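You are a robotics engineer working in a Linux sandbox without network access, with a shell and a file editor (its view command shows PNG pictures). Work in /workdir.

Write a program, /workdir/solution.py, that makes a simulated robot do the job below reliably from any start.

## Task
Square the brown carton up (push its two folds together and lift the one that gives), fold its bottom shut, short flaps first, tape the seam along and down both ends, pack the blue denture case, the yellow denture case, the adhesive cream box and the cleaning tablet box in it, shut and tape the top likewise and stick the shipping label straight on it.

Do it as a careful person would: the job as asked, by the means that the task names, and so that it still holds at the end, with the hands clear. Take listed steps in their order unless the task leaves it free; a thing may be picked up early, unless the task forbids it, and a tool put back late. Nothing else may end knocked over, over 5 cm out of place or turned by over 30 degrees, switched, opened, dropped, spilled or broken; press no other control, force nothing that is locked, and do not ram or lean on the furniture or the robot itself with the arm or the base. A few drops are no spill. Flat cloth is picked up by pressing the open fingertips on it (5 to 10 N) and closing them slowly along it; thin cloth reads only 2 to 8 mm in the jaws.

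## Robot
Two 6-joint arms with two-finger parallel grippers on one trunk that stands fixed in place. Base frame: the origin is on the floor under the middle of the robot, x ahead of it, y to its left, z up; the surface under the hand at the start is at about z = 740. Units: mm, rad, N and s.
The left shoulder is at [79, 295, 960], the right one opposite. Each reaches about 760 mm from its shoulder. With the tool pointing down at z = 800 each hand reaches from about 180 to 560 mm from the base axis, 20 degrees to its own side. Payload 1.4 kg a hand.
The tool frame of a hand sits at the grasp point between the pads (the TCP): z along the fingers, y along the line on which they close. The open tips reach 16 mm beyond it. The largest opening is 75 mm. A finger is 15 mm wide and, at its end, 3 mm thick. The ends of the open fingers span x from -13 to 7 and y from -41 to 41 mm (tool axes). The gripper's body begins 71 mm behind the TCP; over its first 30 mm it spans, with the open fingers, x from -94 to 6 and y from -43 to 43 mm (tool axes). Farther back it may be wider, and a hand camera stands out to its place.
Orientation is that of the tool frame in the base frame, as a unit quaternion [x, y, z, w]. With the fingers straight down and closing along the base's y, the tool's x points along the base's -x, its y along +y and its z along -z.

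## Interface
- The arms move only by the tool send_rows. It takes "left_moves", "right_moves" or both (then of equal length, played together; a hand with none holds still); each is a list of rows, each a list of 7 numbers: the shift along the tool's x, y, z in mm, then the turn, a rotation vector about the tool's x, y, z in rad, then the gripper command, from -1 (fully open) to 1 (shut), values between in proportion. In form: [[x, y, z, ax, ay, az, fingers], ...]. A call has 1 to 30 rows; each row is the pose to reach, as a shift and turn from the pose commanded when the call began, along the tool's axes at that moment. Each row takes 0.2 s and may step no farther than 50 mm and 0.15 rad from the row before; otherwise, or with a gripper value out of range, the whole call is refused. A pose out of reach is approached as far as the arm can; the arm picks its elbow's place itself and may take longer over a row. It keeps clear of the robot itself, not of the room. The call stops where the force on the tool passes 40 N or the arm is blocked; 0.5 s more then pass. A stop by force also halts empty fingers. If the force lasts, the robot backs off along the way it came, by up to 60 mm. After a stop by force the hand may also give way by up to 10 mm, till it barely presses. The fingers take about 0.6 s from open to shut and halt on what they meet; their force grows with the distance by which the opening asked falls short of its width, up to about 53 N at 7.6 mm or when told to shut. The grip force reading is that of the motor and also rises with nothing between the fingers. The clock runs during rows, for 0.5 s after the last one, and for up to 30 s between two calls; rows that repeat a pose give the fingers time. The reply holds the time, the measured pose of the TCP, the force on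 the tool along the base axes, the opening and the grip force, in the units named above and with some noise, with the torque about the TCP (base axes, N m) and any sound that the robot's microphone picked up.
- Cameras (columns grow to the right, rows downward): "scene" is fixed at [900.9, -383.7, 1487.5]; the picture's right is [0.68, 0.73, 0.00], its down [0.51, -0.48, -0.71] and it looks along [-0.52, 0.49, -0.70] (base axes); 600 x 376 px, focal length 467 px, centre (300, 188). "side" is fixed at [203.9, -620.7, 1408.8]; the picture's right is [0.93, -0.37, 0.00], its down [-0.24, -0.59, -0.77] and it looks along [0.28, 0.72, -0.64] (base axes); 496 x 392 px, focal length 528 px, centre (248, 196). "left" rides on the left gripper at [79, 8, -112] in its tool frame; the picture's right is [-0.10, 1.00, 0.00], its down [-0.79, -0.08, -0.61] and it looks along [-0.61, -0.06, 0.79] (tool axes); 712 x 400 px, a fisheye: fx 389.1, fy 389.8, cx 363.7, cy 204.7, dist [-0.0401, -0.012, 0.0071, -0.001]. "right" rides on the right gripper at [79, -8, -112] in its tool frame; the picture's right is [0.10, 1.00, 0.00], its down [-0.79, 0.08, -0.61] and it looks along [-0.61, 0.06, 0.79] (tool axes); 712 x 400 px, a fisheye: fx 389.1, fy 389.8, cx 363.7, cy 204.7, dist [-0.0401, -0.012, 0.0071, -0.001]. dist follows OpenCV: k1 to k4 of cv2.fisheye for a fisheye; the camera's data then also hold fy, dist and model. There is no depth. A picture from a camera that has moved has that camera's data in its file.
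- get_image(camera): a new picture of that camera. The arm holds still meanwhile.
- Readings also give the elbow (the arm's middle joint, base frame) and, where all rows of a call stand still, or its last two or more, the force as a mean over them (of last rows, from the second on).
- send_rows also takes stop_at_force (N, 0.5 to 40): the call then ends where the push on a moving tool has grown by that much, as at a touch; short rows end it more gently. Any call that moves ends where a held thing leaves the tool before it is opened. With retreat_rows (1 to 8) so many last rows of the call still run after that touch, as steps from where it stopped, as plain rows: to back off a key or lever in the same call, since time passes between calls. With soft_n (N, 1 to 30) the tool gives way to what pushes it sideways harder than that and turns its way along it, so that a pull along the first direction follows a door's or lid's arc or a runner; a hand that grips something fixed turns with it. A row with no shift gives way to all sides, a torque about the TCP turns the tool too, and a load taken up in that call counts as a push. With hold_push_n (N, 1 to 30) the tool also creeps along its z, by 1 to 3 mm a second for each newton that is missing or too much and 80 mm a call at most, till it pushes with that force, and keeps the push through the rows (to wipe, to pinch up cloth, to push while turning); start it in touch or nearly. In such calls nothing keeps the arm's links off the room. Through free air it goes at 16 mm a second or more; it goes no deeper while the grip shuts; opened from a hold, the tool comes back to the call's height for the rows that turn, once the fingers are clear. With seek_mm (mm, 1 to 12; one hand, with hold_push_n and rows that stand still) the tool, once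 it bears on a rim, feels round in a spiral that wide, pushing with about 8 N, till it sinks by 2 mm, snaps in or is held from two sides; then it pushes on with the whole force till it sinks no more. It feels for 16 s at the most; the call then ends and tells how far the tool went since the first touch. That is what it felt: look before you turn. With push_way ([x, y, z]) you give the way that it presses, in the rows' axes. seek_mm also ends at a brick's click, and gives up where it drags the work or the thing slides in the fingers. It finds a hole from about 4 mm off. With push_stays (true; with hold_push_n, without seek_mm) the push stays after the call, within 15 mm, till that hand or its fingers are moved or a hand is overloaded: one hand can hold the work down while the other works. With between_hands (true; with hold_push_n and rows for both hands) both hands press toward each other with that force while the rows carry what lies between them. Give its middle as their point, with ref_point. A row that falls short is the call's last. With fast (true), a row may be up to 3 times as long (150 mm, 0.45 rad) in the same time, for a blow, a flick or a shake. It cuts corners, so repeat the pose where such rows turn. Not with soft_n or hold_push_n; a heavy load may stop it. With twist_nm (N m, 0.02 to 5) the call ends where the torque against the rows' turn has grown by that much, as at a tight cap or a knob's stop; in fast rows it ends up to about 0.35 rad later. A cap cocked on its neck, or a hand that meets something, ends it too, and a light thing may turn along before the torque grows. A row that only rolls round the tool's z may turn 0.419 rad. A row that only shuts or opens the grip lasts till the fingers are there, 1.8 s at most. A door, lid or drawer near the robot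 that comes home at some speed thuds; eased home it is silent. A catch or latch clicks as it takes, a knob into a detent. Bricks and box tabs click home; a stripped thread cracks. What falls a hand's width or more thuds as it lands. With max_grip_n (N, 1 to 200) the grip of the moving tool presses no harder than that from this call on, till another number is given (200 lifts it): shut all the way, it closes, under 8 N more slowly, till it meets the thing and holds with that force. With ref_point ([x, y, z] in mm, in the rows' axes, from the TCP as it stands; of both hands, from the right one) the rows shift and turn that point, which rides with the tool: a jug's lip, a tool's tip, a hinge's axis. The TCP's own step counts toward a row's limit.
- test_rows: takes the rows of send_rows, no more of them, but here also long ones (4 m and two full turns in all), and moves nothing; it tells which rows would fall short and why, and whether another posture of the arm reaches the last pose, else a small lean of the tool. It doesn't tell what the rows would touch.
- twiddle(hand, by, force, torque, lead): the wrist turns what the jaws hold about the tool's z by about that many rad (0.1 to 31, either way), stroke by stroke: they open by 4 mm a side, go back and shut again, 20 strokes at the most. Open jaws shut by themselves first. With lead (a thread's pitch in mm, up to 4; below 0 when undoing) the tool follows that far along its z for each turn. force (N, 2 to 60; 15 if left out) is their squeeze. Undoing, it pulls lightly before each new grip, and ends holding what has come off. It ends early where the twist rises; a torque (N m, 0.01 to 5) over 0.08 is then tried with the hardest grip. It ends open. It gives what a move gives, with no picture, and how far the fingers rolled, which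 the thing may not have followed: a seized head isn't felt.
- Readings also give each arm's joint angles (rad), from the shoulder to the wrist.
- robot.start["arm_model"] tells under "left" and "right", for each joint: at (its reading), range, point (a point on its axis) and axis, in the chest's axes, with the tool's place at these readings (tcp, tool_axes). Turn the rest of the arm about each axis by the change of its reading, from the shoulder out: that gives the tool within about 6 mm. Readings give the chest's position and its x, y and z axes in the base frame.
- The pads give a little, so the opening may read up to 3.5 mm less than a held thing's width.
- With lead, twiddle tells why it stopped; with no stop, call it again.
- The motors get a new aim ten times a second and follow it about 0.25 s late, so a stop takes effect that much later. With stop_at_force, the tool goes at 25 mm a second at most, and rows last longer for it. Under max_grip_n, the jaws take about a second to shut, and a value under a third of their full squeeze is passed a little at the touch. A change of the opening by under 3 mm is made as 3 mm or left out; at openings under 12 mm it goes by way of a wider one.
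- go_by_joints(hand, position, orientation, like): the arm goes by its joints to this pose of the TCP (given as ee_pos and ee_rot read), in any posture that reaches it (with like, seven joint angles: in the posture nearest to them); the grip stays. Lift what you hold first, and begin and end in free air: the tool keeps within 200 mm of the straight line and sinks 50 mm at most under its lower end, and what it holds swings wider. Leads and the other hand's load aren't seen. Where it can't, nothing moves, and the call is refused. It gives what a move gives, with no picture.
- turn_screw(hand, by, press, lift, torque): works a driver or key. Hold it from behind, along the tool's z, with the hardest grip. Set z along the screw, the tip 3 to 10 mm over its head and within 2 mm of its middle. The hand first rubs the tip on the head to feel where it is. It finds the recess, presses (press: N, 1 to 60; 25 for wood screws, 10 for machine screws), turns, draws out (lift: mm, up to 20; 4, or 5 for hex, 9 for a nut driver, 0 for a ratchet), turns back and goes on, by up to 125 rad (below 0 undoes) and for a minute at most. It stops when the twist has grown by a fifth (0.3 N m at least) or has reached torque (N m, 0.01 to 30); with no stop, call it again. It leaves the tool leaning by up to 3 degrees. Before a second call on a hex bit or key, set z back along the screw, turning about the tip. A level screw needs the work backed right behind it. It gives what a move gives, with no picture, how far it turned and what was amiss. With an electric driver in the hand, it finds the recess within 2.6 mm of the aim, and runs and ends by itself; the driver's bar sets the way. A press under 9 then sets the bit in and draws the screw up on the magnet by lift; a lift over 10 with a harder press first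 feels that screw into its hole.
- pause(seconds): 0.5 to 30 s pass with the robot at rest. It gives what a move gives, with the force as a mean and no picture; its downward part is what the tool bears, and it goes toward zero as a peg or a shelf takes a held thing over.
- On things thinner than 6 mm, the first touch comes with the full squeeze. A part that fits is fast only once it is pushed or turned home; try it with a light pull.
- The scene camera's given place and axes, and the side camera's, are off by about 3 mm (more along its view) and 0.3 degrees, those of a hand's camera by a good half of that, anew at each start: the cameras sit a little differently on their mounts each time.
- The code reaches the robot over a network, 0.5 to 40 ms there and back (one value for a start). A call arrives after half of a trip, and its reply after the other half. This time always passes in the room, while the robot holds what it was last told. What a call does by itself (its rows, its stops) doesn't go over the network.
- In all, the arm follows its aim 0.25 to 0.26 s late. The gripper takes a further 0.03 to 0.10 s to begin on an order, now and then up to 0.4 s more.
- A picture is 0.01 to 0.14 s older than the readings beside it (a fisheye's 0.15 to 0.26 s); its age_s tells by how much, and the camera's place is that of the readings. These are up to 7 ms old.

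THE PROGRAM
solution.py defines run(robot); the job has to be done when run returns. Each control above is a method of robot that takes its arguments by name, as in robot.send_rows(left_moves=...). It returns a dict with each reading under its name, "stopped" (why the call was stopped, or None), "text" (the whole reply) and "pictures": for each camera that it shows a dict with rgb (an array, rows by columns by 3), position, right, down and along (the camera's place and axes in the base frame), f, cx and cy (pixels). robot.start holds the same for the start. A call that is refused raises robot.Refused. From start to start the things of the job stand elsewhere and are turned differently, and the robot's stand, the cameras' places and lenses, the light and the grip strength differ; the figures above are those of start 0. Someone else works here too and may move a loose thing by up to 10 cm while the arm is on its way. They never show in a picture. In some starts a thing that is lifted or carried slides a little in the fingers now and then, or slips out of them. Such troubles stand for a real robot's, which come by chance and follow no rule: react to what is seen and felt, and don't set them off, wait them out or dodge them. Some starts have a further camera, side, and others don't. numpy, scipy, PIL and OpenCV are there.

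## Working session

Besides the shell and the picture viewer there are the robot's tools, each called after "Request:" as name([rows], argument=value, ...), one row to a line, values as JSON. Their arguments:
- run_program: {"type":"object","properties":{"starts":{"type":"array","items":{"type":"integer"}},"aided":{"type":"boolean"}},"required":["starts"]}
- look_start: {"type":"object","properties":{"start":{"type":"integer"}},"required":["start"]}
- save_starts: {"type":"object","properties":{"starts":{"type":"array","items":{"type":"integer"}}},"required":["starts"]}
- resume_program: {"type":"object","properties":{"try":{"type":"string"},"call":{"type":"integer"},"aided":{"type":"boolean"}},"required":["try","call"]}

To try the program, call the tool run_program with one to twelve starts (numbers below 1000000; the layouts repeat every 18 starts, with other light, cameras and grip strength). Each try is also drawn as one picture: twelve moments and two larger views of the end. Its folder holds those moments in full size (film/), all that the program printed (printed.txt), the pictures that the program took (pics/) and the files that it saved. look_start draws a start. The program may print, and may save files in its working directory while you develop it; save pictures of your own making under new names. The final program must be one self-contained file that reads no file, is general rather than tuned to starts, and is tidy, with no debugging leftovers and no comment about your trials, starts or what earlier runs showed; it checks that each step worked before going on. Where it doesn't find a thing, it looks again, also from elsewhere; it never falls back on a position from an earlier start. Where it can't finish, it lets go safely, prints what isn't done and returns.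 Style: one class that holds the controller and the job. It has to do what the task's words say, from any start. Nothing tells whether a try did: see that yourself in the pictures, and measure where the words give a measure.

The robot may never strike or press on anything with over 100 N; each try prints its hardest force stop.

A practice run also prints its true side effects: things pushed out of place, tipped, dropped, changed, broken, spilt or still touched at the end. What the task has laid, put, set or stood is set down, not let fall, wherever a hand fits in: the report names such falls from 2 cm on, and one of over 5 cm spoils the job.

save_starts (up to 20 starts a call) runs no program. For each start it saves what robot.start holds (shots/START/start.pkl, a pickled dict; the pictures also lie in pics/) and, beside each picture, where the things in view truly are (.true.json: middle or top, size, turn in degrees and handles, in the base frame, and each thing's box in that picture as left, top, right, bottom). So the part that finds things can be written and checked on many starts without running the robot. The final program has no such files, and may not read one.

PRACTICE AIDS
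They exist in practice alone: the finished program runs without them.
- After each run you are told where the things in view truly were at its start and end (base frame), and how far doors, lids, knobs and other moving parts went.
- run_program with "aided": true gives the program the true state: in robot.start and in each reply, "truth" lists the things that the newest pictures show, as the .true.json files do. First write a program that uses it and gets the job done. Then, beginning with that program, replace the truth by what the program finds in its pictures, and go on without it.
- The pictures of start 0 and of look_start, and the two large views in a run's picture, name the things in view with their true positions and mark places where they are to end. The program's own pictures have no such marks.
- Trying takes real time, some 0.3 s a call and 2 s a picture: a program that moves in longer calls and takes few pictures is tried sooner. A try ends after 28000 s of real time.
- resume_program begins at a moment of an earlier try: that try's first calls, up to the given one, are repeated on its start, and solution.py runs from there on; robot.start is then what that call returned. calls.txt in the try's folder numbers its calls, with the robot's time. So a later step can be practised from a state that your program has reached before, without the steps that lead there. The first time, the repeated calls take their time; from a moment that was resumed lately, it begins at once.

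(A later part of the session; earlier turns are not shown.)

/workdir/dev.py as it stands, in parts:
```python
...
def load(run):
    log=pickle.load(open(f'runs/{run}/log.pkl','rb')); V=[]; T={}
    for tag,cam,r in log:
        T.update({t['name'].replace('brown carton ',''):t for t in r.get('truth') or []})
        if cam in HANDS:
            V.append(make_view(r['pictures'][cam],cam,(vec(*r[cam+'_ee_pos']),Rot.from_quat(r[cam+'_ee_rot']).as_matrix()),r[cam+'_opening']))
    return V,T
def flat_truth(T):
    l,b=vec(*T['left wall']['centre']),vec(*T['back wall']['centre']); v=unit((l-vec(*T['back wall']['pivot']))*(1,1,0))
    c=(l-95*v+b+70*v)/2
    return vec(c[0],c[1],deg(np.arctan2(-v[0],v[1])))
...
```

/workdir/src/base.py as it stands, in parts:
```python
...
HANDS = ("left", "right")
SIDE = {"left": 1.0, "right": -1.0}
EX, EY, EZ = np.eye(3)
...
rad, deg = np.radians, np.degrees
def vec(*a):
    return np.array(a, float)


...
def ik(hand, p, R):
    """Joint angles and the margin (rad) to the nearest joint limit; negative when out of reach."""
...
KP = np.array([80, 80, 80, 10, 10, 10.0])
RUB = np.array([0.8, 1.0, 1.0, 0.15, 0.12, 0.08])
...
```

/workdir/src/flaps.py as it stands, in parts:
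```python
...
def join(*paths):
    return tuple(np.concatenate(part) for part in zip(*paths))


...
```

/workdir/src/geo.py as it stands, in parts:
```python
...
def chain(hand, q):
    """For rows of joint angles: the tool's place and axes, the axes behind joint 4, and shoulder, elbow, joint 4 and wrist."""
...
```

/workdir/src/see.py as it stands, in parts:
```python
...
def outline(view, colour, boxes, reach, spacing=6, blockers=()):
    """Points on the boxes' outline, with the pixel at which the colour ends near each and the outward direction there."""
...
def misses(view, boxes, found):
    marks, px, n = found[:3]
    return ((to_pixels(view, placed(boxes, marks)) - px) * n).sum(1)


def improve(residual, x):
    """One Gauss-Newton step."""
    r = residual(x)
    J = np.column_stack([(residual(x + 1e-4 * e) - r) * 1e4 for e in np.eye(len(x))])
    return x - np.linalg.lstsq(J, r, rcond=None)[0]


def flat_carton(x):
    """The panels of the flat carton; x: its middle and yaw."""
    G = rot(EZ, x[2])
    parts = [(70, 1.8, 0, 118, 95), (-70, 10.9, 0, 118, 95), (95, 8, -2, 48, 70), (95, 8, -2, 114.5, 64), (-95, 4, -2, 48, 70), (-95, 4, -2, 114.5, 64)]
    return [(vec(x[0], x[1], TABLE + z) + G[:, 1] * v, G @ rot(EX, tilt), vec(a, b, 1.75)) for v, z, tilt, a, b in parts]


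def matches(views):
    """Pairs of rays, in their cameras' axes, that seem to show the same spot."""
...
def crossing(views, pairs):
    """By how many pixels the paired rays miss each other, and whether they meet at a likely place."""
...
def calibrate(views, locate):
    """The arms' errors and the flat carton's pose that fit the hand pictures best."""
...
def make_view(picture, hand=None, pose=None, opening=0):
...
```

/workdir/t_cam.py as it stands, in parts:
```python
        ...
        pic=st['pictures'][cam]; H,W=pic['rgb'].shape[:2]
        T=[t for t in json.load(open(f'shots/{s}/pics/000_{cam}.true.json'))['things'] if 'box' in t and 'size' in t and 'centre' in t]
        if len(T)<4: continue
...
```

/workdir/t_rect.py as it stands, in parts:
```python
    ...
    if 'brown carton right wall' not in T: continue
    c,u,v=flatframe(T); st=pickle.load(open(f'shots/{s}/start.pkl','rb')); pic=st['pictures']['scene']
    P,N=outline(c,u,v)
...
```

```bash
cd /workdir; cat src/fold.py src/flaps.py src/gun.py src/t5.py e13.py e14.py
```

```text
def stand_frame(b, z=860):
    """Middle, seam direction (leftward) of the standing carton, from the truth."""
    for n in ("inside", "brown carton", "left wall", "right wall"):
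        b.truth.pop(n, None)
    b.look("side"); b.look("scene")
    T = b.truth
    if "inside" in T:
        c, X = vec(*T["inside"]["top"]), rot(EZ, T["inside"]["yaw"]) @ EX
    else:
        l, r = vec(*T["left wall"]["centre"]), vec(*T["right wall"]["centre"])
        c, X = (l + r) / 2, unit(l - r)
    c[2] = z
    return c, X if X[1] + X[0] > 0 else -X


def flap_box(c, N, long, theta):
    """The flap over the wall with outward normal N, folded in by theta (degrees, one or many)."""
    th = rad(np.atleast_1d(theta).astype(float))[:, None]
    f, n = EZ * np.cos(th) - N * np.sin(th), N * np.cos(th) + EZ * np.sin(th)
    hinge = c + (N * 70 + EZ * 48 if long else N * 95 + EZ * 44.5)
    return (hinge + 35 * f)[:, None], np.stack([np.cross(f, n), f, n], -1), vec(95 if long else 67, 35, 1.5)


def leaning(x):
    """Tool axes from its lean toward x and y and its roll, in degrees."""
    x = np.atleast_2d(rad(x))
    return Rot.from_rotvec(x[:, [1, 0, 2]] * (1, -1, 0)).as_matrix() @ turns(EZ, x[:, 2]) @ DOWN


def plan_pair(c, X, N, long, thetas, others, boxes, r=52):
    """Both hands fold the flaps over the walls N (left hand) and -N (right hand)."""
    k = np.linspace(0, 1, len(thetas))[:, None]
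    flaps = {h: flap_box(c, N * SIDE[h], long, thetas) for h in HANDS}
    T = np.cross(EZ, N)
    body = (c, np.column_stack([X, np.cross(EZ, X), EZ]), vec(95, 70, 48))
    def poses(x):
        out = {}
        for h, y in zip(HANDS, (x[:6], x[6:12])):
            R = leaning(y[:3] + k * y[3:])
            m, A, _ = flaps[h]
            out[h] = m[:, 0] + A[:, :, 1] * (r - 35) + A[:, :, 2] * 3 + T * x[12] - R @ TIP, R
        return out
    def score(x):
        P = poses(x)
        gs, S = [], []
        for h in HANDS:
            g, cs, rs = room_gap(h, *P[h], 0, boxes + others)
            reach = np.minimum(np.linalg.norm(cs - (P[h][0] + P[h][1] @ TIP)[:, None], axis=-1) / 150, 1)
            gs += [g, (box_gap(cs, rs, flaps[h]) / reach)[:, TIPS:].min(), box_gap(cs, rs, flaps[HANDS[h == "left"]]).min() + 5]
            S += [cs, rs]
        return min(*gs, ball_gap(*S).min() - 5, 30) - 0.02 * np.abs(x[[3, 4, 5, 9, 10, 11]]).sum() - 0.1 * abs(x[12])
    lo, hi = (-40, -60, -180, -30, -30, -1), (60, 60, 180, 30, 30, 1)
    x, sc = search(score, lo + lo + (-40,), hi + hi + (40,), rounds=25, size=100)
    say("pair", x.round(), sc)
    return poses(x)


def fold_pair(b, c, X, long, top, hold, short_at=90):
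    Y = np.cross(EZ, X)
    N = (Y if Y[0] < 0 else -Y) if long else X
    boxes = thing_boxes(b.truth)
    others = [flap_box(c, X * s, False, short_at) if long else flap_box(c, Y * s, True, 0) for s in (-1, 1)]
    thetas = np.linspace(-20, top, 9)
    P = plan_pair(c, X, N, long, thetas, [] if long else others, boxes)
    own = [(c, np.column_stack([X, Y, EZ]), vec(95, 70, 120))]
    for h in HANDS:
        transit(b, h, P[h][0][0] + N * SIDE[h] * 10, P[h][1][0], boxes + own, 1)
    W = lambda k, f=0: {h: bear(h, P[h][0][k], P[h][1][k], (-EZ * f, P[h][0][k])) for h in HANDS}
    for k in range(9):
        b.move(**W(k), step=8); b.angles(round(thetas[k]))
    b.move(**W(8, 3), step=8); b.show("held"); b.angles()
    b.look("scene")
    b.wait(hold); b.angles("held")
    for k in (6, 4, 2, 0):
        b.move(**W(k), step=12)
    b.angles("free")
    for _ in range(3):
        b.wait(10); b.angles("10s")


def clearance(P, avoid, touch, opening=None, others=()):
    """Least gap of the hands at the rows of poses P; what they are to touch counts from the fingertips back."""
    gaps, S = [], list(others)
    for h, (p, R) in P.items():
        g, cs, rs = room_gap(h, p, R, (opening or {}).get(h, 0), avoid)
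        reach = np.minimum(np.linalg.norm(cs - (p + R @ TIP)[:, None], axis=-1) / 150, 1)
        gaps += [g] + [(box_gap(cs, rs, B) / reach)[:, TIPS:].min() for B in touch.get(h, ())] + [ball_gap(cs, rs, *s).min() - 5 for s in S]
        S.append((cs, rs))
    return min(gaps)


def held(b, h):
    return balls(h, b.goal[h][0][None], b.goal[h][1][None], (1 - b.grip[h]) * 37.5)[:2]


def body_box(c, X, tall=48):
    return c, np.column_stack([X, np.cross(EZ, X), EZ]), vec(95, 70, tall)


def flap_path(c, N, long, thetas, x, r=52):
    """x: lean and roll at the start, their change, and the shift along the hinge."""
    k = np.linspace(0, 1, len(thetas))[:, None]
    m, A, _ = flap_box(c, N, long, thetas)
    R = leaning(x[:3] + k * np.r_[x[3:5], 0])
    return m[:, 0] + A[:, :, 1] * (r - 35) + A[:, :, 2] * 3 + np.cross(EZ, N) * x[5] - R @ TIP, R


LOW, HIGH = (-40, -60, -180, -30, -30), (60, 60, 180, 30, 30)


def flap_grip(c, X, x, thetas, up=0, back=0):
    """Poses of the right hand on the right long flap; x: slant, shift along the hinge, side."""
    N = np.cross(X, EZ)
    D = turns(X, -rad(np.atleast_1d(thetas)))
    R = D @ frame(-EZ * np.cos(rad(x[0])) + X * np.sin(rad(x[0])), N * np.sign(x[2]))
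    return c + N * 70 + EZ * (48 + up) + D @ (EZ * (52 + back) + X * x[1]), R


def join(*paths):
    return tuple(np.concatenate(part) for part in zip(*paths))


ROLL = 72


def start_long(b, c, X, c1, X1):
    """The right hand takes the right long flap, sets the carton to c1, X1 and folds that flap over the short ones, which the left hand holds down."""
    boxes = thing_boxes(b.truth)
    Y = np.cross(EZ, X1)
    thetas = np.linspace(0, ROLL, 4)
    def holder(x):
        R = rot(X1, x[0]) @ rot(Y, x[3]) @ frame(-EZ, X1 * np.sign(x[2]))
        return c1 + Y * x[1] - R @ TIP + np.outer([44, 90], EZ), np.array([R, R])
    def score(x):
        free = join(flap_grip(c, X, x, [0], 0, 50), flap_grip(c, X, x, [0]), flap_grip(c1, X1, x, [42]))
        roll = flap_grip(c1, X1, x, thetas)
        g, cs, rs = room_gap("right", *roll, 4, boxes)
        g2, hc, hr = room_gap("left", *holder(x[3:]), 75, boxes + [flap_box(c1, Y, True, 0)])
        return min(room_gap("right", *free, 45, boxes)[0], g, g2 + 5, box_gap(cs, rs, body_box(c1, X1)).min() + 12, ball_gap(cs, rs, hc[:1], hr).min() - 8,
                   ball_gap(cs[2:3], rs, hc[1:], hr).min() - 8, box_gap(hc[:1], hr, flap_box(c1, -Y, True, ROLL)).min() + 5, 20) - 0.05 * abs(x[1]) - 0.3 * abs(x[6]) - 0.05 * abs(x[4])
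    x, sc = search(score, (20, -75, -1, -45, 0, -1, -15), (75, -20, 1, 10, 45, 1, 15), rounds=12, size=72)
    say("grip", x.round(), sc)
    W = lambda path: list(zip(*path))
    transit(b, "right", *W(flap_grip(c, X, x, [0], 0, 50))[0], boxes + [body_box(c, X, 118)], gcmd(45))
    b.move(right=W(flap_grip(c, X, x, [0])), step=12)
    b.move(right=[(None, None, 1)] * 4); b.angles("gripped")
    b.move(right=W(join(flap_grip(c, X, x, [0], 4), flap_grip(c1, X1, x, [0], 4), flap_grip(c1, X1, x, [0]))), step=10, turn=0.06); b.angles("set")
    q, Q = holder(x[3:])
    transit(b, "left", q[1] + EZ * 35, Q[0], boxes + [body_box(c1, X1, 70), flap_box(c1, Y, True, 0), flap_box(c1, -Y, True, 0)], -1)
    b.move(left=(q[1],), step=15)
    b.move(left=bear("left", q[0], Q[0], (-EZ * 2, q[0])), step=8); b.angles("shorts down"); b.show("hold", ["left"])
    for w in W(flap_grip(c1, X1, x, thetas[1:])):
        b.move(right=w, step=8, turn=0.08); b.angles("roll")
    b.move(left=(q[1] + EZ * 35 + Y * 10, Q[0]), step=15); b.angles("out")
    thetas = np.linspace(-25, 90, 8)
    flap = flap_box(c1, Y, True, thetas)
    still = [held(b, "right")]
    y, sc = search(lambda y: min(clearance({"left": flap_path(c1, Y, True, thetas, y, 56)}, boxes, {"left": [flap, flap_box(c1, -Y, True, ROLL)]}, None, still), 20)
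                   - 0.02 * np.abs(y[3:5]).sum() - 0.1 * abs(y[5] - 20), LOW + (-50,), HIGH + (50,), rounds=12, size=60)
    say("second", y.round(), sc)
    q, Q = flap_path(c1, Y, True, thetas, y, 56)
    transit(b, "left", q[0] + Y * 10, Q[0], boxes + [body_box(c1, X1, 120)], 1)
    for k in range(8):
        b.move(left=bear("left", q[k], Q[k], (-flap[1][k][:, 2] * min(k, 3), q[k])), step=8); b.angles(k)
    b.show("held"); b.look("scene"); b.wait(12); b.angles()
    b.move(left=[(q[k], Q[k]) for k in (6, 5, 4)] + [(q[4] + EZ * 30 + Y * 30, Q[4])], step=12)
    b.move(right=W(flap_grip(c1, X1, x, [42])) + [(None, None, gcmd(25))] * 3, step=10, turn=0.08)
    b.move(right=(b.goal["right"][0] - b.goal["right"][1][:, 2] * 50,), step=12); b.angles("released")


def hold_longs(b, c, X, along=62, force=12):
    boxes = thing_boxes(b.truth)
    Y = np.cross(EZ, X)
    def poses(x):
        R = rot(Y, x[0]) @ frame(-EZ, Y * np.sign(x[1]))
        return c + X * along - R @ TIP + np.outer([110, 50], EZ), np.array([R, R])
    x, sc = search(lambda x: min(room_gap("right", *poses(x), 75, boxes)[0], 12) + 0.2 * x[0], (-40, -1), (30, 1), rounds=4, size=30)
    say("holder", x, sc)
    p, R = poses(x)
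    transit(b, "right", p[0], R[0], boxes + [body_box(c, X, 100)], -1)
    b.move(right=(p[1], R[1]), step=8); b.angles()
    b.move(right=bear("right", p[1], R[1], (-EZ * force, p[1])), step=6); b.angles("held"); b.show("held", ["right"])


def gun_grip(c, yaw, flip, a, gam):
    G = rot(EZ, yaw)
    return c + G @ vec(a, -15, -7), G @ frame(-EZ * np.cos(rad(gam)) + EX * np.sin(rad(gam)), EY * flip)


def gun_balls(flip, a, gam):
    S = np.array([(x, -15, 0, 18) for x in (-140, -112, -84, -56)] + [(35, 12, 0, 56), (-20, -15, -10, 22), (95, -30, -22, 12), (125, -25, 0, 14)] + [(142, -47, z, 13) for z in (-17, 0, 17)], float)
    p, R = gun_grip(np.zeros(3), 0, flip, a, gam)
    return np.column_stack([(S[:, :3] - p) @ R, S[:, 3]])


def take_gun(b, c, yaw, flip, a, gam, boxes):
    p, R = gun_grip(c, yaw, flip, a, gam)
    transit(b, "left", p - R[:, 2] * 70, R, boxes + [(c, rot(EZ, yaw), vec(153, 62, 29))], gcmd(55))
    b.move(left=(p - R[:, 2] * 35,), step=15); b.settle("left", 1); b.look("left")
    b.move(left=(p, R), step=8); b.show("at", ["left"])
    b.move(left=[(None, None, 1)] * 4); b.show("shut", ["left"])


def loaded(c, yaw, flip, a, gam, up=0, share=1.0):
    p, R = gun_grip(c + EZ * up, yaw, flip, a, gam)
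    return bear("left", p, R, (EZ * 4.5 * share, c + rot(EZ, yaw) @ vec(30, 0, 0)))


def gun_truth(b):
    b.look("side"); b.look("scene")
    g = b.truth["red tape gun"]; say(g)
    return vec(*g["centre"]), g["yaw"]


def turn_gun(b, c, yaw, yaw1, flip, boxes):
    """Turns the lying gun about its roll."""
    a, gam = -60, 0
    take_gun(b, c, yaw, flip, a, gam, boxes)
    hub = c + rot(EZ, yaw) @ vec(35, 12, 0)
    at = lambda y: hub - rot(EZ, y) @ vec(35, 12, 0)
    b.move(left=loaded(c, yaw, flip, a, gam, 10), step=6)
    b.move(left=[loaded(at(y), y, flip, a, gam, 10) for y in np.linspace(yaw, yaw1, 6)[1:]], step=12, turn=0.08); b.show("turned", ["left"])
    b.move(left=loaded(at(yaw1), yaw1, flip, a, gam, 0, 0), step=5)
    b.move(left=[(None, None, gcmd(55))] * 3)
    b.move(left=(b.goal["left"][0] + EZ * 70,), step=15)
    return at(yaw1), yaw1

THINGS = {'blue denture case': {'centre': [568.0, 219.0, 758.0], 'size': [78.0, 58.0, 36.0], 'yaw': -82.0}, 'yellow denture case': {'centre': [569.0, 84.0, 758.0], 'size': [78.0, 58.0, 36.0], 'yaw': 11.0}, 'adhesive cream box': {'centre': [366.0, -171.0, 752.0], 'size': [105.0, 30.0, 24.0], 'yaw': 144.0}, 'cleaning tablet box': {'centre': [573.0, -31.0, 757.0], 'size': [70.0, 45.0, 34.0], 'yaw': -102.0}, 'shipping label': {'centre': [530.0, -160.0, 815.0], 'size': [76.0, 114.0, 0.0], 'yaw': -86.0}, 'red tape gun': {'centre': [418.0, 395.0, 769.0], 'size': [307.0, 125.0, 58.0], 'yaw': 9.0}}
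THINGS['wall'] = (vec(395, 111, 1200) + rot(EZ, 4) @ vec(0, 885, 0), rot(EZ, 4), vec(2000, 500, 1000))

def run(robot):
    b = Base(robot)
    b.truth.update(THINGS)
    b.sync("left"); b.sync("right")
    c, X = stand_frame(b); say(c, X)
    own = [body_box(c, X, 120)]
    transit(b, "left", vec(300, 330, 1000), down(0, 20), thing_boxes(b.truth) + own)
    start_long(b, c, X, vec(400, 70, 860), rot(EZ, 27) @ EX)
    c, X = stand_frame(b); say(c, X)
    own = [body_box(c, X, 100)]
    T = dict(b.truth); g = T.pop("red tape gun")
    boxes = thing_boxes(T) + own
    gc, gy = turn_gun(b, vec(*g["centre"]), g["yaw"], g["yaw"] + 72, 1, boxes)
    say(gc, gy)
    gc, gy = gun_truth(b)
    take_gun(b, gc, gy, -1, -60, 0, boxes)
    b.move(left=loaded(gc, gy, -1, -60, 0, 60), step=10); b.show("up", ["left"])
    gun_truth(b)
    hold_longs(b, c, X)
    b.look("side", "scene", "right")
    b.dump()

CAM = {h: (vec(79, 8 * SIDE[h], -112), vec(-0.61, -0.06 * SIDE[h], 0.79)) for h in HANDS}


def run(robot):
    b = Base(robot)
    b.look("scene")
    c, u, v = flatframe(b.truth)
    yaw = deg(np.arctan2(u[1], u[0]))
    G = rot(EZ, yaw)
    boxes = [(c + v * 860 + EZ * 460, G, vec(2000, 500, 1000)), (c + u * 400 + EZ * 130, G, vec(150, 400, 140)), (c, G, vec(600, 600, 85))]
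    rng = np.random.default_rng(1)
    park = {h: (c * (0, 1, 0) * 0.5 + vec(300, 400 * SIDE[h] - 100, 1020), down(0, 25)) for h in HANDS}
    for h, o in (HANDS[::-1], HANDS):
        transit(b, o, *park[o], boxes, 1)
        q = rng.uniform(Q_MIN + 0.12, Q_MAX - 0.12, (400000, 6))
        q[:, 0] = rng.uniform(-0.4, 1.4, len(q))
        p, R = chain(h, q)[:2]
        eye = p + R @ CAM[h][0]
        d = c - eye; n = np.linalg.norm(d, axis=1)
        ax = R @ rot(EY, 6) @ CAM[h][1]
        ok = (n > 230) & (n < 400) & ((d * ax).sum(1) / n > np.cos(rad(12))) & (-d[:, 2] / n > 0.55) & (p[:, 0] > 230)
        q, p, R = q[ok], p[ok], R[ok]
        cs, rs, m = balls(h, p, R, 0)
        g = np.min([box_gap(cs, rs, B).min(1) for B in boxes + BODY] + [ball_gap(cs, rs, *held(b, o)).min((1, 2))], 0)
        ok = (g > 35) & (m > 0.1)
        q, p, R = q[ok], p[ok], R[ok]
        pick = [0]
        for _ in range(21):
            pick.append(np.min([np.linalg.norm((q - q[i]) * (2, 2, 2, 1.5, 1.5, 1), axis=1) for i in pick], 0).argmax())
        say(h, len(q))
        now = ik(h, *b.goal[h])[0]
        while pick:
            i = min(pick, key=lambda i: np.abs(q[i] - now).max()); pick.remove(i); now = q[i]
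            if not transit(b, h, p[i], R[i], boxes, 1):
                b.sync(h)
            b.move(**{h: [(None,)] * 2})
            b.look(h, tag=b.cmd[h])
    b.dump()
```

View /workdir/start0/pics/000_scene.png

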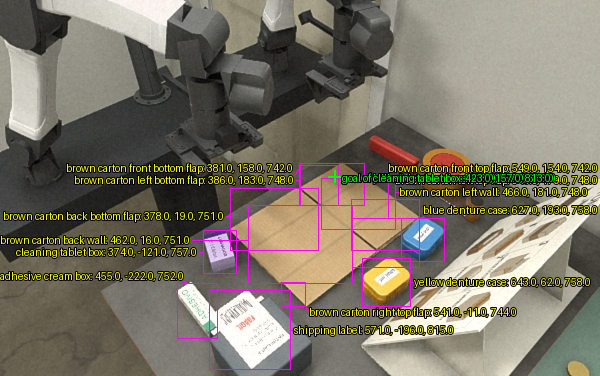

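```bash
cd /workdir; python3 - <<'E'
from dev import *
for run in ('034_start0','034_start5','034_start9'):
    log=pickle.load(open(f'runs/{run}/log.pkl','rb'))
    r=log[0][2]
    print(run,r['chest_position'] if 'chest_position' in r else [k for k in r if 'chest' in k], r.get('chest position'), r.get('chest axes'))
    if run=='034_start9':
        for t in r['truth']: print(t)
E
```

```text
034_start0 ['chest position', 'chest axes'] [0.1, -0.0, 960.0] [[1.0, 0.0, 0.0], [0.0, 1.0, 0.0], [0.0, 0.0, 1.0]]
034_start5 ['chest position', 'chest axes'] [-0.0, -0.2, 960.0] [[1.0, -0.0004, 0.0], [0.0004, 1.0, 0.0], [0.0, 0.0, 1.0]]
034_start9 ['chest position', 'chest axes'] [0.0, 0.1, 959.8] [[1.0, 0.0, 0.0], [0.0, 1.0, 0.0], [0.0, 0.0, 1.0]]
{'name': 'blue denture case', 'centre': [650.0, 214.0, 758.0], 'size': [78.0, 58.0, 36.0], 'yaw': 112.0, 'tilt': 0, 'foot_top_z': [740.0, 776.0]}
{'name': 'brown carton inside', 'top': [440.0, 152.0, 813.0], 'size': [178.0, 128.0], 'yaw': -89.0}
{'name': 'yellow denture case', 'centre': [664.0, 67.0, 758.0], 'size': [78.0, 58.0, 36.0], 'yaw': -92.0, 'tilt': 0, 'foot_top_z': [740.0, 776.0]}
{'name': 'adhesive cream box', 'centre': [473.0, -258.0, 752.0], 'size': [105.0, 30.0, 24.0], 'yaw': 24.0, 'tilt': 0, 'foot_top_z': [740.0, 764.0]}
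{'name': 'cleaning tablet box', 'centre': [667.0, -18.0, 757.0], 'size': [70.0, 45.0, 34.0], 'yaw': -179.0, 'tilt': 0, 'foot_top_z': [740.0, 774.0]}
{'name': 'shipping label', 'centre': [604.0, -194.0, 815.0], 'size': [76.0, 114.0, 0.0], 'yaw': -89.0, 'tilt': 0, 'foot_top_z': [814.0, 816.0]}
{'name': 'brown carton left bottom flap', 'centre': [402.0, 177.0, 748.0], 'handles': [[375.0, 154.0, 749.0]], 'moves': 'turns', 'axis': [0.02, -1.0, 0.03], 'pivot': [437.0, 177.0, 748.0], 'now': 0.0, 'shut_open': [90.0, 0.0]}
{'name': 'brown carton front bottom flap', 'centre': [398.0, 151.0, 742.0], 'handles': [[370.0, 182.0, 742.0]], 'moves': 'turns', 'axis': [-0.02, 1.0, 0.0], 'pivot': [434.0, 152.0, 742.0], 'now': 0.0, 'shut_open': [90.0, 0.0]}
{'name': 'brown carton left wall', 'centre': [481.0, 178.0, 748.0], 'moves': 'turns', 'axis': [-1.0, -0.02, 0.0], 'pivot': [483.0, 108.0, 749.0], 'now': 2.0, 'shut_open': [90.0, 0.0]}
{'name': 'brown carton back bottom flap', 'centre': [401.0, 12.0, 751.0], 'handles': [[374.0, -20.0, 751.0]], 'moves': 'turns', 'axis': [0.02, -1.0, 0.0], 'pivot': [437.0, 12.0, 751.0], 'now': 0.0, 'shut_open': [90.0, 0.0]}
{'name': 'door lever', 'centre': [118.0, 503.0, 1021.0], 'handles': [[89.0, 424.0, 1022.0]], 'moves': 'turns', 'axis': [0.02, -1.0, 0.0], 'pivot': [158.0, 484.0, 1020.0], 'now': -0.0, 'shut_open': [0.0, 40.0]}
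{'name': 'brown carton right bottom flap', 'centre': [405.0, -13.0, 744.0], 'handles': [[378.0, 8.0, 743.0]], 'moves': 'turns', 'axis': [-0.02, 1.0, -0.03], 'pivot': [441.0, -13.0, 744.0], 'now': -0.0, 'shut_open': [90.0, 0.0]}
{'name': 'brown carton back wall', 'centre': [485.0, 13.0, 751.0], 'moves': 'turns', 'axis': [-1.0, -0.02, 0.0], 'pivot': [487.0, -82.0, 749.0], 'now': 178.0, 'shut_open': [90.0, 0.0]}
{'name': 'brown carton left top flap', 'centre': [561.0, 180.0, 748.0], 'handles': [[589.0, 180.0, 748.0]], 'moves': 'turns', 'axis': [-0.02, 1.0, -0.03], 'pivot': [526.0, 179.0, 748.0], 'now': 0.0, 'shut_open': [90.0, 0.0]}
{'name': 'brown carton right wall', 'centre': [485.0, -12.0, 744.0], 'moves': 'turns', 'axis': [-1.0, -0.02, 0.0], 'pivot': [484.0, 58.0, 743.0], 'now': 2.0, 'shut_open': [90.0, 0.0]}
{'name': 'brown carton front top flap', 'centre': [566.0, 155.0, 742.0], 'handles': [[593.0, 155.0, 742.0]], 'moves': 'turns', 'axis': [0.02, -1.0, 0.0], 'pivot': [530.0, 154.0, 742.0], 'now': 0.0, 'shut_open': [90.0, 0.0]}
```

```bash
cd /workdir; cat > t_ba6.py <<'E'
from dev import *
def aim2(views, E):
    for hand, e in zip(HANDS, E):
        own=[v for v in views if v['hand']==hand]
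        q=np.array([v['q'] for v in own]); turn=Rot.from_rotvec(rad(e[9:12])).as_matrix()
        r=q.copy(); qq=q+rad(e[:6])+sag(q)
        # extra: gravity on j2,j3
        a2=q[:,1]; a3=q[:,1]+q[:,2]; a4=a3+q[:,3]
        qq[:,1]+=rad(e[18])*(np.sin(a2)+0.7*np.sin(a3-0.24)); qq[:,2]+=rad(e[19])*np.sin(a3-.24)
        qq+=e[20:26]*0.01*(q-q.mean(0))
        P,Rs=chain(hand,qq)[:2]
        o=vec(60,300*SIDE[hand],960); B=Rot.from_rotvec(rad(e[15:18])).as_matrix()
        for v,p,R in zip(own,P,Rs):
            p=o+e[12:15]+B@(p-o); R=B@R
            v['eye'],v['axes']=p+R@(v['mount'][0]+e[6:9]),R@turn@v['mount'][1]
for run in sys.argv[1:]:
    V,T=load(run); ct=flat_truth(T)
    e,c,m=calibrate(V,lambda V:ct+(5,-5,1))
    pairs=matches(V); miss,likely=crossing(V,pairs); pairs=pairs[likely&(abs(miss)<2.5)]
    w=1/np.sqrt(1+pairs[:,2]/15)
    found=[(v,outline(v,'brown',flat_carton(c),4,10)) for v in V]
    print(run,len(pairs),(c-ct).round(1))
    for name,fix,ex in (('free',0,[]),('fix',1,[]),('fix+shift',1,[12,13,14]),('fix+tilt',1,[15,16]),('free+shift',0,[12,13,14]),('free+grav',0,[18,19]),('free+gear',0,range(20,26)),('fix+all',1,range(12,26)),('free+all',0,range(12,26))):
        sp=np.r_[[1.5]*6,[1.7]*3,[.17]*3,[5]*3,[1]*3,1,1,[1]*6]; act=np.r_[np.arange(12),list(ex)].astype(int)
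        x=np.r_[np.pad(e,((0,0),(0,14)))[:,act].ravel(),c]
        def full(y):
            E=np.zeros((2,26)); E[:,act]=y[:-3].reshape(2,-1); return E
        def parts(y):
            aim2(V,full(y)); B=flat_carton(y[-3:])
            return crossing(V,pairs)[0],np.concatenate([misses(v,B,f) for v,f in found])
        for it in range(5):
            a,b=parts(x); wa=w/np.sqrt(1+(a/.7)**2); wb=.4/np.sqrt(1+(b/1.5)**2)
            def res(y):
                a,b=parts(y); return np.r_[a*wa*2,b*wb*2,(full(y)/sp).ravel(),(y[-3:]-ct)*fix*vec(30,30,100)]
            x=improve(res,x)
        a,b=parts(x)
        print('  %-10s %.3f %.3f'%(name,np.median(abs(a)),np.median(abs(b))),(x[-3:]-ct).round(1),full(x)[:,:6].round(1).tolist(),full(x)[:,list(ex)].round(1).tolist())
E
python3 t_ba6.py 034_start9 034_start5
```

```text
034_start9 30760 [ 1.5 14.1  2.1]
  free       0.725 0.994 [ 1.7 15.7  2.1] [[-2.5, 0.4, -0.4, 2.2, 0.1, -0.9], [1.7, 0.0, -0.5, -2.4, 0.3, -2.5]] [[], []]
  fix        0.943 2.220 [0.  0.2 0.1] [[-1.2, 0.7, -0.8, 2.3, 0.1, -0.6], [0.8, -0.0, 0.9, -3.3, 0.2, -2.3]] [[], []]
  fix+shift  0.603 0.924 [0. 0. 0.] [[-0.1, 1.0, -0.1, 1.7, -0.0, -0.5], [-0.0, 1.1, 0.0, -3.4, 0.1, -2.1]] [[8.6, 2.4, 5.4], [-12.0, -2.9, 11.7]]
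  fix+tilt   0.896 2.185 [0.1 0.2 0.1] [[-1.4, 1.0, -0.6, 1.9, 0.1, -0.8], [1.0, 1.2, 0.8, -3.6, 0.0, -2.0]] [[-0.6, -0.2], [-0.1, -1.1]]
  free+shift 0.603 0.921 [-0.5 10.5  1.4] [[-1.5, 1.0, -0.1, 1.7, -0.0, -0.5], [1.3, 1.1, 0.0, -3.4, 0.1, -2.1]] [[3.0, 2.8, 5.4], [-3.0, -2.8, 11.7]]
  free+grav  0.552 0.893 [-5.2 14.9  2. ] [[-2.1, -0.4, 0.3, 2.1, 0.0, -0.6], [2.0, -1.2, 0.6, -2.4, 0.2, -2.1]] [[0.4, 0.3], [0.6, -0.1]]
  free+gear  0.508 0.818 [-4.7 14.8  1.9] [[-2.1, 0.6, 0.2, 1.9, 0.1, -0.7], [1.9, -0.1, 0.2, -2.6, 0.1, -2.0]] [[-0.4, 0.2, -0.0, 0.6, 0.2, 0.0], [-0.1, 1.0, 0.6, 0.8, 0.5, -0.1]]
  fix+all    0.466 0.714 [0. 0. 0.] [[-0.0, -0.8, 0.7, 2.3, -0.0, -0.5], [0.0, -0.7, 0.4, -2.7, 0.0, -1.8]] [[9.8, 0.4, -4.7, -0.0, -0.8, 0.0, 1.5, -0.9, -0.3, -2.3, -0.1, 0.4, -0.0, 0.0], [-12.0, -1.2, 1.3, -0.2, -0.9, 0.0, 1.3, -0.8, -0.2, -1.2, 0.6, 0.7, 0.3, -0.1]]
  free+all   0.467 0.714 [-1.4 12.3  1.6] [[-1.2, -0.8, 0.7, 2.3, -0.0, -0.5], [1.1, -0.7, 0.4, -2.7, 0.0, -1.8]] [[2.4, 1.0, -4.7, 0.0, -0.8, 0.5, 1.5, -0.9, -0.3, -2.3, -0.1, 0.4, -0.0, 0.0], [-2.4, -1.0, 1.3, -0.2, -0.9, 0.5, 1.4, -0.8, -0.2, -1.3, 0.6, 0.7, 0.3, -0.1]]
034_start5 26529 [-10.9   4.2   0.1]
  free       0.684 1.148 [-11.5   4.8   0.3] [[-1.4, 0.4, -0.1, 3.6, -0.4, 0.4], [-0.1, 0.9, -0.9, 2.7, -0.3, 0.5]] [[], []]
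  fix        0.886 1.878 [-0.4  0.1 -0. ] [[-1.2, 0.1, -1.3, 4.3, -0.2, 0.4], [-0.9, 0.9, -1.5, 3.0, 0.0, -0.2]] [[], []]
  fix+shift  0.645 1.110 [-0.  0. -0.] [[-0.7, 0.7, -0.0, 3.3, -0.5, 0.6], [-0.1, 1.3, -0.8, 2.2, -0.5, 0.7]] [[14.1, -0.2, 2.1], [12.0, -6.0, 4.7]]
  fix+tilt   0.729 1.675 [-0.3  0.1 -0. ] [[-1.1, 0.8, 0.5, 2.3, -0.5, 0.7], [-0.2, 1.5, -0.8, 2.2, -0.4, 0.6]] [[-0.2, -1.6], [-1.0, -2.4]]
  free+shift 0.645 1.112 [-13.2   3.4   0. ] [[-0.7, 0.7, -0.0, 3.3, -0.5, 0.6], [-0.0, 1.3, -0.8, 2.2, -0.5, 0.7]] [[0.8, 2.9, 2.1], [-0.8, -2.9, 4.7]]
  free+grav  0.587 1.074 [-15.7   4.    0.3] [[-1.0, -0.3, 0.5, 3.3, -0.5, 0.6], [0.2, 0.2, -0.6, 2.6, -0.4, 0.6]] [[0.4, 0.2], [0.3, 0.3]]
  free+gear  0.536 1.075 [-16.8   3.6   0.2] [[-0.9, 0.1, 0.7, 3.3, -0.5, 0.6], [0.2, -0.0, 0.5, 2.3, -0.5, 0.8]] [[-0.0, 0.5, -0.2, 0.1, -0.2, 0.1], [0.5, 0.2, -0.5, -0.1, -0.1, -0.0]]
  fix+all    0.507 0.883 [-0.  0. -0.] [[-0.4, -0.9, 1.0, 3.4, -0.5, 0.7], [0.0, -0.7, 0.6, 2.5, -0.5, 0.9]] [[14.5, -1.1, -4.4, -0.3, -1.0, 0.2, 1.4, -0.3, 0.1, -1.7, -0.2, -0.3, -0.5, 0.0], [11.1, -2.6, -2.7, 0.1, -1.3, 0.0, 1.4, -0.8, 0.3, -2.1, -0.5, -0.2, -0.4, -0.0]]
  free+all   0.507 0.882 [-13.3   2.9   0.2] [[-0.5, -0.9, 1.0, 3.4, -0.5, 0.7], [0.1, -0.7, 0.7, 2.5, -0.5, 0.9]] [[0.7, 0.7, -4.3, -0.2, -1.0, 0.2, 1.4, -0.3, 0.1, -1.6, -0.2, -0.3, -0.5, 0.0], [-0.7, -0.7, -2.7, 0.1, -1.3, 0.1, 1.4, -0.8, 0.3, -2.1, -0.5, -0.2, -0.4, -0.0]]
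```

```bash
cd /workdir; cat > t_fix.py <<'E'
from dev import *
import json
for s in range(18):
    st=pickle.load(open(f'shots/{s}/start.pkl','rb'))
    T={}
    for cam in ('scene','side'):
        try:
            j=json.load(open(f'shots/{s}/pics/000_{cam}.true.json'))
        except FileNotFoundError: continue
        for t in (j if isinstance(j,list) else j.get('things',j.get('truth',[]))): T[t['name'].replace('brown carton ','')]=t
    try: ct=flat_truth(T)
    except Exception as ex: print(s,ex,list(T)); continue
    out=[]
    for cam in ('scene','side'):
        if cam not in st['pictures']: continue
        v=make_view(st['pictures'][cam]); x=ct.copy()
        for sc in (12,9,6,4,3,2,2):
            f=outline(v,'brown',flat_carton(x),sc,6); w=1/(1+(misses(v,flat_carton(x),f)/sc*1.5)**2)
            x=improve(lambda y:misses(v,flat_carton(y),f)*w,x)
        out.append((x-ct).round(1))
    print(s,ct.round(1),*out)
E
python3 t_fix.py
```

```text
0 [463.7  86.   -1.5] [ 1.4 10.3  0.4] [ 0.2 10.1 -0.3]
1 [446.9 107.5  15.8] [ 3.   4.5 -0.2] [-1.   2.5 -0. ]
2 [351.5  44.8 -11.7] [-0.3  7.4 -1. ] [-1.6 -0.2 -0.3]
3 [363.6 148.9  14.3] [-2.   1.7 -0.2] [-3.   2.1 -0.5]
4 [479.3  60.6  -5.5] [-3.3  4.7 -0.2] [-4.1  4.7 -0.1]
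5 [394.9 111.    4.2] [ 8.6  2.2 -0.2] [ 1.4  3.9 -0. ]
6 [364.3 193.   -3.3] [-0.6  7.2  0. ] [ 3.   4.8 -0.3]
7 [453.9  29.3  13.3] [4.3 3.2 0.3] [-1.7 -6.1  0.2]
8 [403.6 160.    2.7] [ 0.4 -1.8  0.5] [-7.3  1.3  0.3]
9 [483.3  83.    1.3] [ 1.  -6.2 -0.4] [-2.6  5.7 -0. ]
10 [411.5  31.    2.2] [-1.  -1.  -0.4] [0.5 3.6 0.1]
11 [455.7 143.6   5.7] [1.8 9.3 0. ] [0.4 2.2 0.1]
12 [324.  320.8  31.3] [-5.2  3.2 -0.1] [-9.5 -1.6 -0.3]
13 [414.2 105.6   7.7] [-1.6  0.5  0.2] [ 2.2 -0.   0.4]
14 [409.   95.    4.6] [-1.1  1.1  0.4] [-2.51e+07  3.11e+08  1.30e+00]
15 [310.   70.6   6.8] [-5.9 -1.3 -0.1] [ 2.7 -1.  -0.2]
16 [417.1  70.6  -6.6] [-1.7 -4.4  0.4] [ 1.3 15.3  0. ]
17 [416.5 -19.1 -13.8] [ 6.2 -9.1 -0.5] [ 2.4  1.9 -0.4]
```

```bash
cd /workdir; cat > t_ba7.py <<'E'
from dev import *
def torques(hand,q):
    p,R,A,(sh,el,j4,wr)=chain(hand,q); s=SIDE[hand]
    Y=A[:,:,1]; X5=-s*A[:,:,0]; Z6=-s*R[:,:,2]
    ms=[(0.9,(sh+el)/2,2),(1.2,el*0.45+j4*0.55,3),(0.4,(j4+wr)/2,4),(0.75,wr+R@vec(10,0,85),6)]
    ax=[None,(Y,sh),(Y,el),(Y,j4),(X5,wr),(Z6,wr)]
    T=np.zeros_like(q)
    for j in range(1,6):
        for m,c,k in ms:
            if k>j: T[:,j]+=(np.cross(c-ax[j][1],-EZ*9.81e-3*m)*ax[j][0]).sum(1)
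    return T
names=['c2','c3','c4','c5','c6']+['g%d'%j for j in range(2,7)]+['f%d'%j for j in range(1,7)]+['z','roll','pitch','dy','dx','dz']+['r%d'%j for j in range(1,7)]+['L1','L2','L3','L4']
for run in sys.argv[1:]:
    V,T=load(run); ct=flat_truth(T)
    log=[l for l in pickle.load(open(f'runs/{run}/log.pkl','rb')) if l[1] in HANDS]
    e,c,m=calibrate(V,lambda V:ct+(5,-5,1))
    pairs=matches(V); miss,likely=crossing(V,pairs); pairs=pairs[likely&(abs(miss)<2.5)]
    w=1/np.sqrt(1+pairs[:,2]/15)
    found=[(v,outline(v,'brown',flat_carton(c),4,10)) for v in V]
    D={}
    for h in HANDS:
        own=[v for v in V if v['hand']==h]; q=np.array([v['q'] for v in own])
        D[h]=own,q,torques(h,q),np.array([ik(h,*l[0])[0] for l in log if l[1]==h])-q
    def aim2(E,S):
        for hand,e in zip(HANDS,E):
            own,q,tq,dq=D[hand]; turn=Rot.from_rotvec(rad(e[9:12])).as_matrix(); s=SIDE[hand]
            qq=q+rad(e[:6]+np.r_[0,S[:5]]*tq+np.r_[0,S[5:10]]*np.tanh(tq/.05)+S[10:16]*np.tanh(dq*KP/RUB*3))+S[22:28]*.01*(q-q.mean(0))
            P,Rs,A,(sh,el,j4,wr)=chain(hand,qq)
            P=P+S[28]*(el-sh)/264+S[29]*(j4-el)/252+S[30]*(wr-j4)/74+S[31]*Rs[:,:,2]
            o=vec(0,0,960); B=Rot.from_rotvec(rad([S[17],S[18],0])).as_matrix()
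            for v,p,R in zip(own,P,Rs):
                p=o+S[16]*EZ+s*vec(S[20],S[19],S[21])+B@(p-o); R=B@R
                v['eye'],v['axes']=p+R@(v['mount'][0]+e[6:9]),R@turn@v['mount'][1]
    print(run,len(pairs))
    for ex in ('c2 c3 c4 c5','c2 c3 c4 c5 c6 g2 g4 g5 g6','c2 c3 c4 c5 f1 f2 f3 f4 f5 f6','c2 c3 c4 c5 g4 g5 f1 z roll pitch','c2 c3 c4 c5 g4 g5 f1 dx dy dz','c2 c3 c4 c5 g4 g5 f1 r1 r2 r3 r4 r5 r6','c2 c3 c4 c5 g4 g5 f1 L1 L2 L3'):
        act=[names.index(n) for n in ex.split()]
        x=np.r_[e.ravel(),np.zeros(len(act)),c]
        def parts(y):
            S=np.zeros(32); S[act]=y[24:-3]; aim2(y[:24].reshape(2,12),S); B=flat_carton(y[-3:])
            return crossing(V,pairs)[0],np.concatenate([misses(v,B,f) for v,f in found])
        for it in range(5):
            a,b=parts(x); wa=w/np.sqrt(1+(a/.7)**2); wb=.4/np.sqrt(1+(b/1.5)**2)
            def res(y):
                a,b=parts(y); return np.r_[a*wa*2,b*wb*2,y[:24]/np.tile([1.5]*6+[1.7]*3+[.17]*3,2),y[24:-3]/10]
            x=improve(res,x)
        a,b=parts(x)
        print('  %.3f %.3f'%(np.median(abs(a)),np.median(abs(b))),(x[-3:]-ct).round(1),x[:6].round(1),x[12:18].round(1),' '.join('%s=%.2f'%z for z in zip(ex.split(),x[24:-3])))
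E
(python3 t_ba7.py 034_start9 > v/a.txt &  python3 t_ba7.py 034_start5 034_start0; wait; cat v/a.txt)
```

```text
034_start5 26529
  0.564 1.067 [-15.8   3.2   0.2] [-0.9 -0.   0.3  3.4 -0.5  0.7] [ 0.1  0.1 -0.4  2.7 -0.5  0.7] c2=0.04 c3=0.05 c4=0.52 c5=0.64
  0.496 1.022 [-15.8   2.5   0.3] [-0.8  0.3  0.3  3.6 -0.5  0.8] [ 0.1  0.3 -0.1  2.5 -0.4  0.7] c2=0.05 c3=-0.00 c4=0.36 c5=0.36 c6=-14.47 g2=-0.30 g4=0.14 g5=0.14 g6=0.87
  0.452 0.960 [-16.3   3.7   0.4] [-0.9  0.1  0.4  3.3 -0.5  0.8] [ 0.2  0.2 -0.6  2.8 -0.4  0.7] c2=0.05 c3=0.03 c4=0.49 c5=0.75 f1=-0.13 f2=-0.07 f3=-0.03 f4=-0.03 f5=0.04 f6=-0.00
  0.431 0.798 [-12.4   1.9   0.3] [-0.7  0.3 -0.1  3.7 -0.5  0.9] [ 0.1  0.2 -0.5  2.8 -0.5  0.7] c2=0.05 c3=0.02 c4=0.42 c5=0.48 g4=0.12 g5=0.13 f1=-0.15 z=-6.55 roll=-0.08 pitch=-0.99
  0.425 0.968 [-15.    0.9  -0. ] [-0.3  0.4 -0.2  3.7 -0.5  0.9] [-0.2  0.6 -0.7  2.7 -0.5  0.7] c2=0.03 c3=0.02 c4=0.35 c5=0.32 g4=0.13 g5=0.13 f1=-0.15 dx=1.46 dy=1.57 dz=-0.54
  0.413 0.988 [-16.5   2.8   0.3] [-0.8 -0.1  0.2  3.5 -0.5  0.8] [ 0.1 -0.1 -0.4  2.8 -0.4  0.7] c2=0.07 c3=0.04 c4=0.21 c5=0.61 g4=0.12 g5=0.09 f1=-0.15 r1=0.22 r2=-0.29 r3=-0.23 r4=-0.46 r5=0.05 r6=0.02
  0.432 0.945 [-16.2   2.3   0.3] [-0.7  0.4 -0.1  3.6 -0.5  0.8] [ 0.1  0.5 -0.5  2.7 -0.4  0.7] c2=0.03 c3=0.01 c4=0.38 c5=0.36 g4=0.13 g5=0.12 f1=-0.15 L1=-0.44 L2=-0.74 L3=0.37
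034_start0 25096
  0.499 0.851 [-10.8   3.5  -0.2] [ 0.8 -0.1 -0.1  2.   2.2 -1.9] [-0.7  0.2 -0.2  2.6 -1.6  0.9] c2=0.04 c3=0.03 c4=0.55 c5=0.58
  0.457 0.851 [-11.1   3.5  -0.2] [ 0.8 -0.2  0.   1.9  2.2 -1.8] [-0.7  0.2 -0.1  2.6 -1.6  0.9] c2=0.04 c3=0.02 c4=0.45 c5=0.45 c6=-7.39 g2=0.02 g4=0.11 g5=0.07 g6=0.40
  0.419 0.758 [-10.1   3.2  -0.1] [ 0.7 -0.1 -0.1  1.9  2.2 -1.8] [-0.7  0.6 -0.5  2.7 -1.6  0.8] c2=0.04 c3=0.04 c4=0.46 c5=0.52 f1=-0.12 f2=-0.05 f3=-0.02 f4=-0.01 f5=0.01 f6=0.01
  0.395 0.745 [-9.2  1.5 -0.1] [ 0.8 -0.  -0.2  2.1  2.2 -1.8] [-0.7  0.5 -0.4  2.6 -1.6  0.9] c2=0.04 c3=0.03 c4=0.40 c5=0.40 g4=0.13 g5=0.09 f1=-0.13 z=-2.92 roll=-0.29 pitch=-0.40
  0.377 0.808 [-11.5   7.1   0.5] [ 0.2  0.1  0.1  1.7  2.2 -1.8] [-0.1  0.3 -0.5  2.8 -1.5  0.8] c2=0.03 c3=0.03 c4=0.40 c5=0.44 g4=0.13 g5=0.08 f1=-0.12 dx=-2.83 dy=-0.32 dz=2.36
  0.389 0.823 [-10.    3.2  -0.2] [ 0.8 -0.2 -0.2  2.   2.2 -1.8] [-0.7  0.4 -0.5  2.6 -1.6  0.8] c2=0.07 c3=0.01 c4=0.48 c5=0.63 g4=0.13 g5=0.08 f1=-0.12 r1=0.01 r2=-0.21 r3=0.22 r4=0.20 r5=0.20 r6=0.07
  0.389 0.842 [-10.2   2.9  -0.2] [ 0.8 -0.  -0.2  1.9  2.2 -1.8] [-0.7  0.6 -0.6  2.6 -1.6  0.9] c2=0.03 c3=0.04 c4=0.38 c5=0.42 g4=0.12 g5=0.08 f1=-0.13 L1=-0.41 L2=0.31 L3=-0.58
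034_start9 30760
  0.516 0.819 [-4.9 14.8  2. ] [-2.1  0.1  0.3  2.1 -0.  -0.6] [ 1.9 -0.6  0.3 -2.4  0.1 -2.1] c2=0.04 c3=0.02 c4=0.21 c5=0.17
  0.491 0.822 [-5.3 14.9  2. ] [-2.1  0.3  0.4  2.1 -0.  -0.6] [ 2.  -0.3  0.5 -2.4  0.1 -2. ] c2=0.04 c3=0.00 c4=0.14 c5=0.09 c6=-1.18 g2=-0.28 g4=0.05 g5=0.05 g6=0.17
  0.372 0.783 [-4.8 15.   1.9] [-2.1  0.1  0.   2.2  0.  -0.6] [ 2.  -0.4 -0.2 -2.2  0.2 -2. ] c2=0.04 c3=0.06 c4=0.27 c5=0.28 f1=-0.14 f2=-0.02 f3=0.00 f4=-0.03 f5=-0.02 f6=-0.02
  0.349 0.611 [-2.8 14.7  1.9] [-2.1  0.4  0.2  2.1 -0.1 -0.5] [ 2.  -0.2  0.2 -2.5  0.1 -1.9] c2=0.04 c3=0.03 c4=0.16 c5=0.20 g4=0.08 g5=0.09 f1=-0.14 z=-5.17 roll=-0.02 pitch=-0.88
  0.353 0.767 [-3.   3.2  0.3] [-0.5 -0.   0.1  2.3 -0.  -0.6] [ 0.4 -0.3  0.2 -2.5  0.1 -2. ] c2=0.04 c3=0.03 c4=0.14 c5=0.02 g4=0.07 g5=0.10 f1=-0.14 dx=8.09 dy=-0.23 dz=-1.79
  0.363 0.762 [-5.1 15.1  1.9] [-2.1  0.2 -0.1  2.2 -0.  -0.6] [ 2.  -0.3 -0.2 -2.2  0.2 -2. ] c2=0.04 c3=0.06 c4=0.04 c5=0.31 g4=0.07 g5=0.09 f1=-0.14 r1=-0.03 r2=-0.02 r3=-0.01 r4=-0.15 r5=0.25 r6=0.03
  0.363 0.762 [-5.  15.1  1.9] [-2.1  0.2  0.2  2.2 -0.  -0.6] [ 2.  -0.5  0.2 -2.3  0.1 -2. ] c2=0.04 c3=0.02 c4=0.15 c5=0.07 g4=0.07 g5=0.09 f1=-0.14 L1=0.77 L2=0.13 L3=0.17
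```

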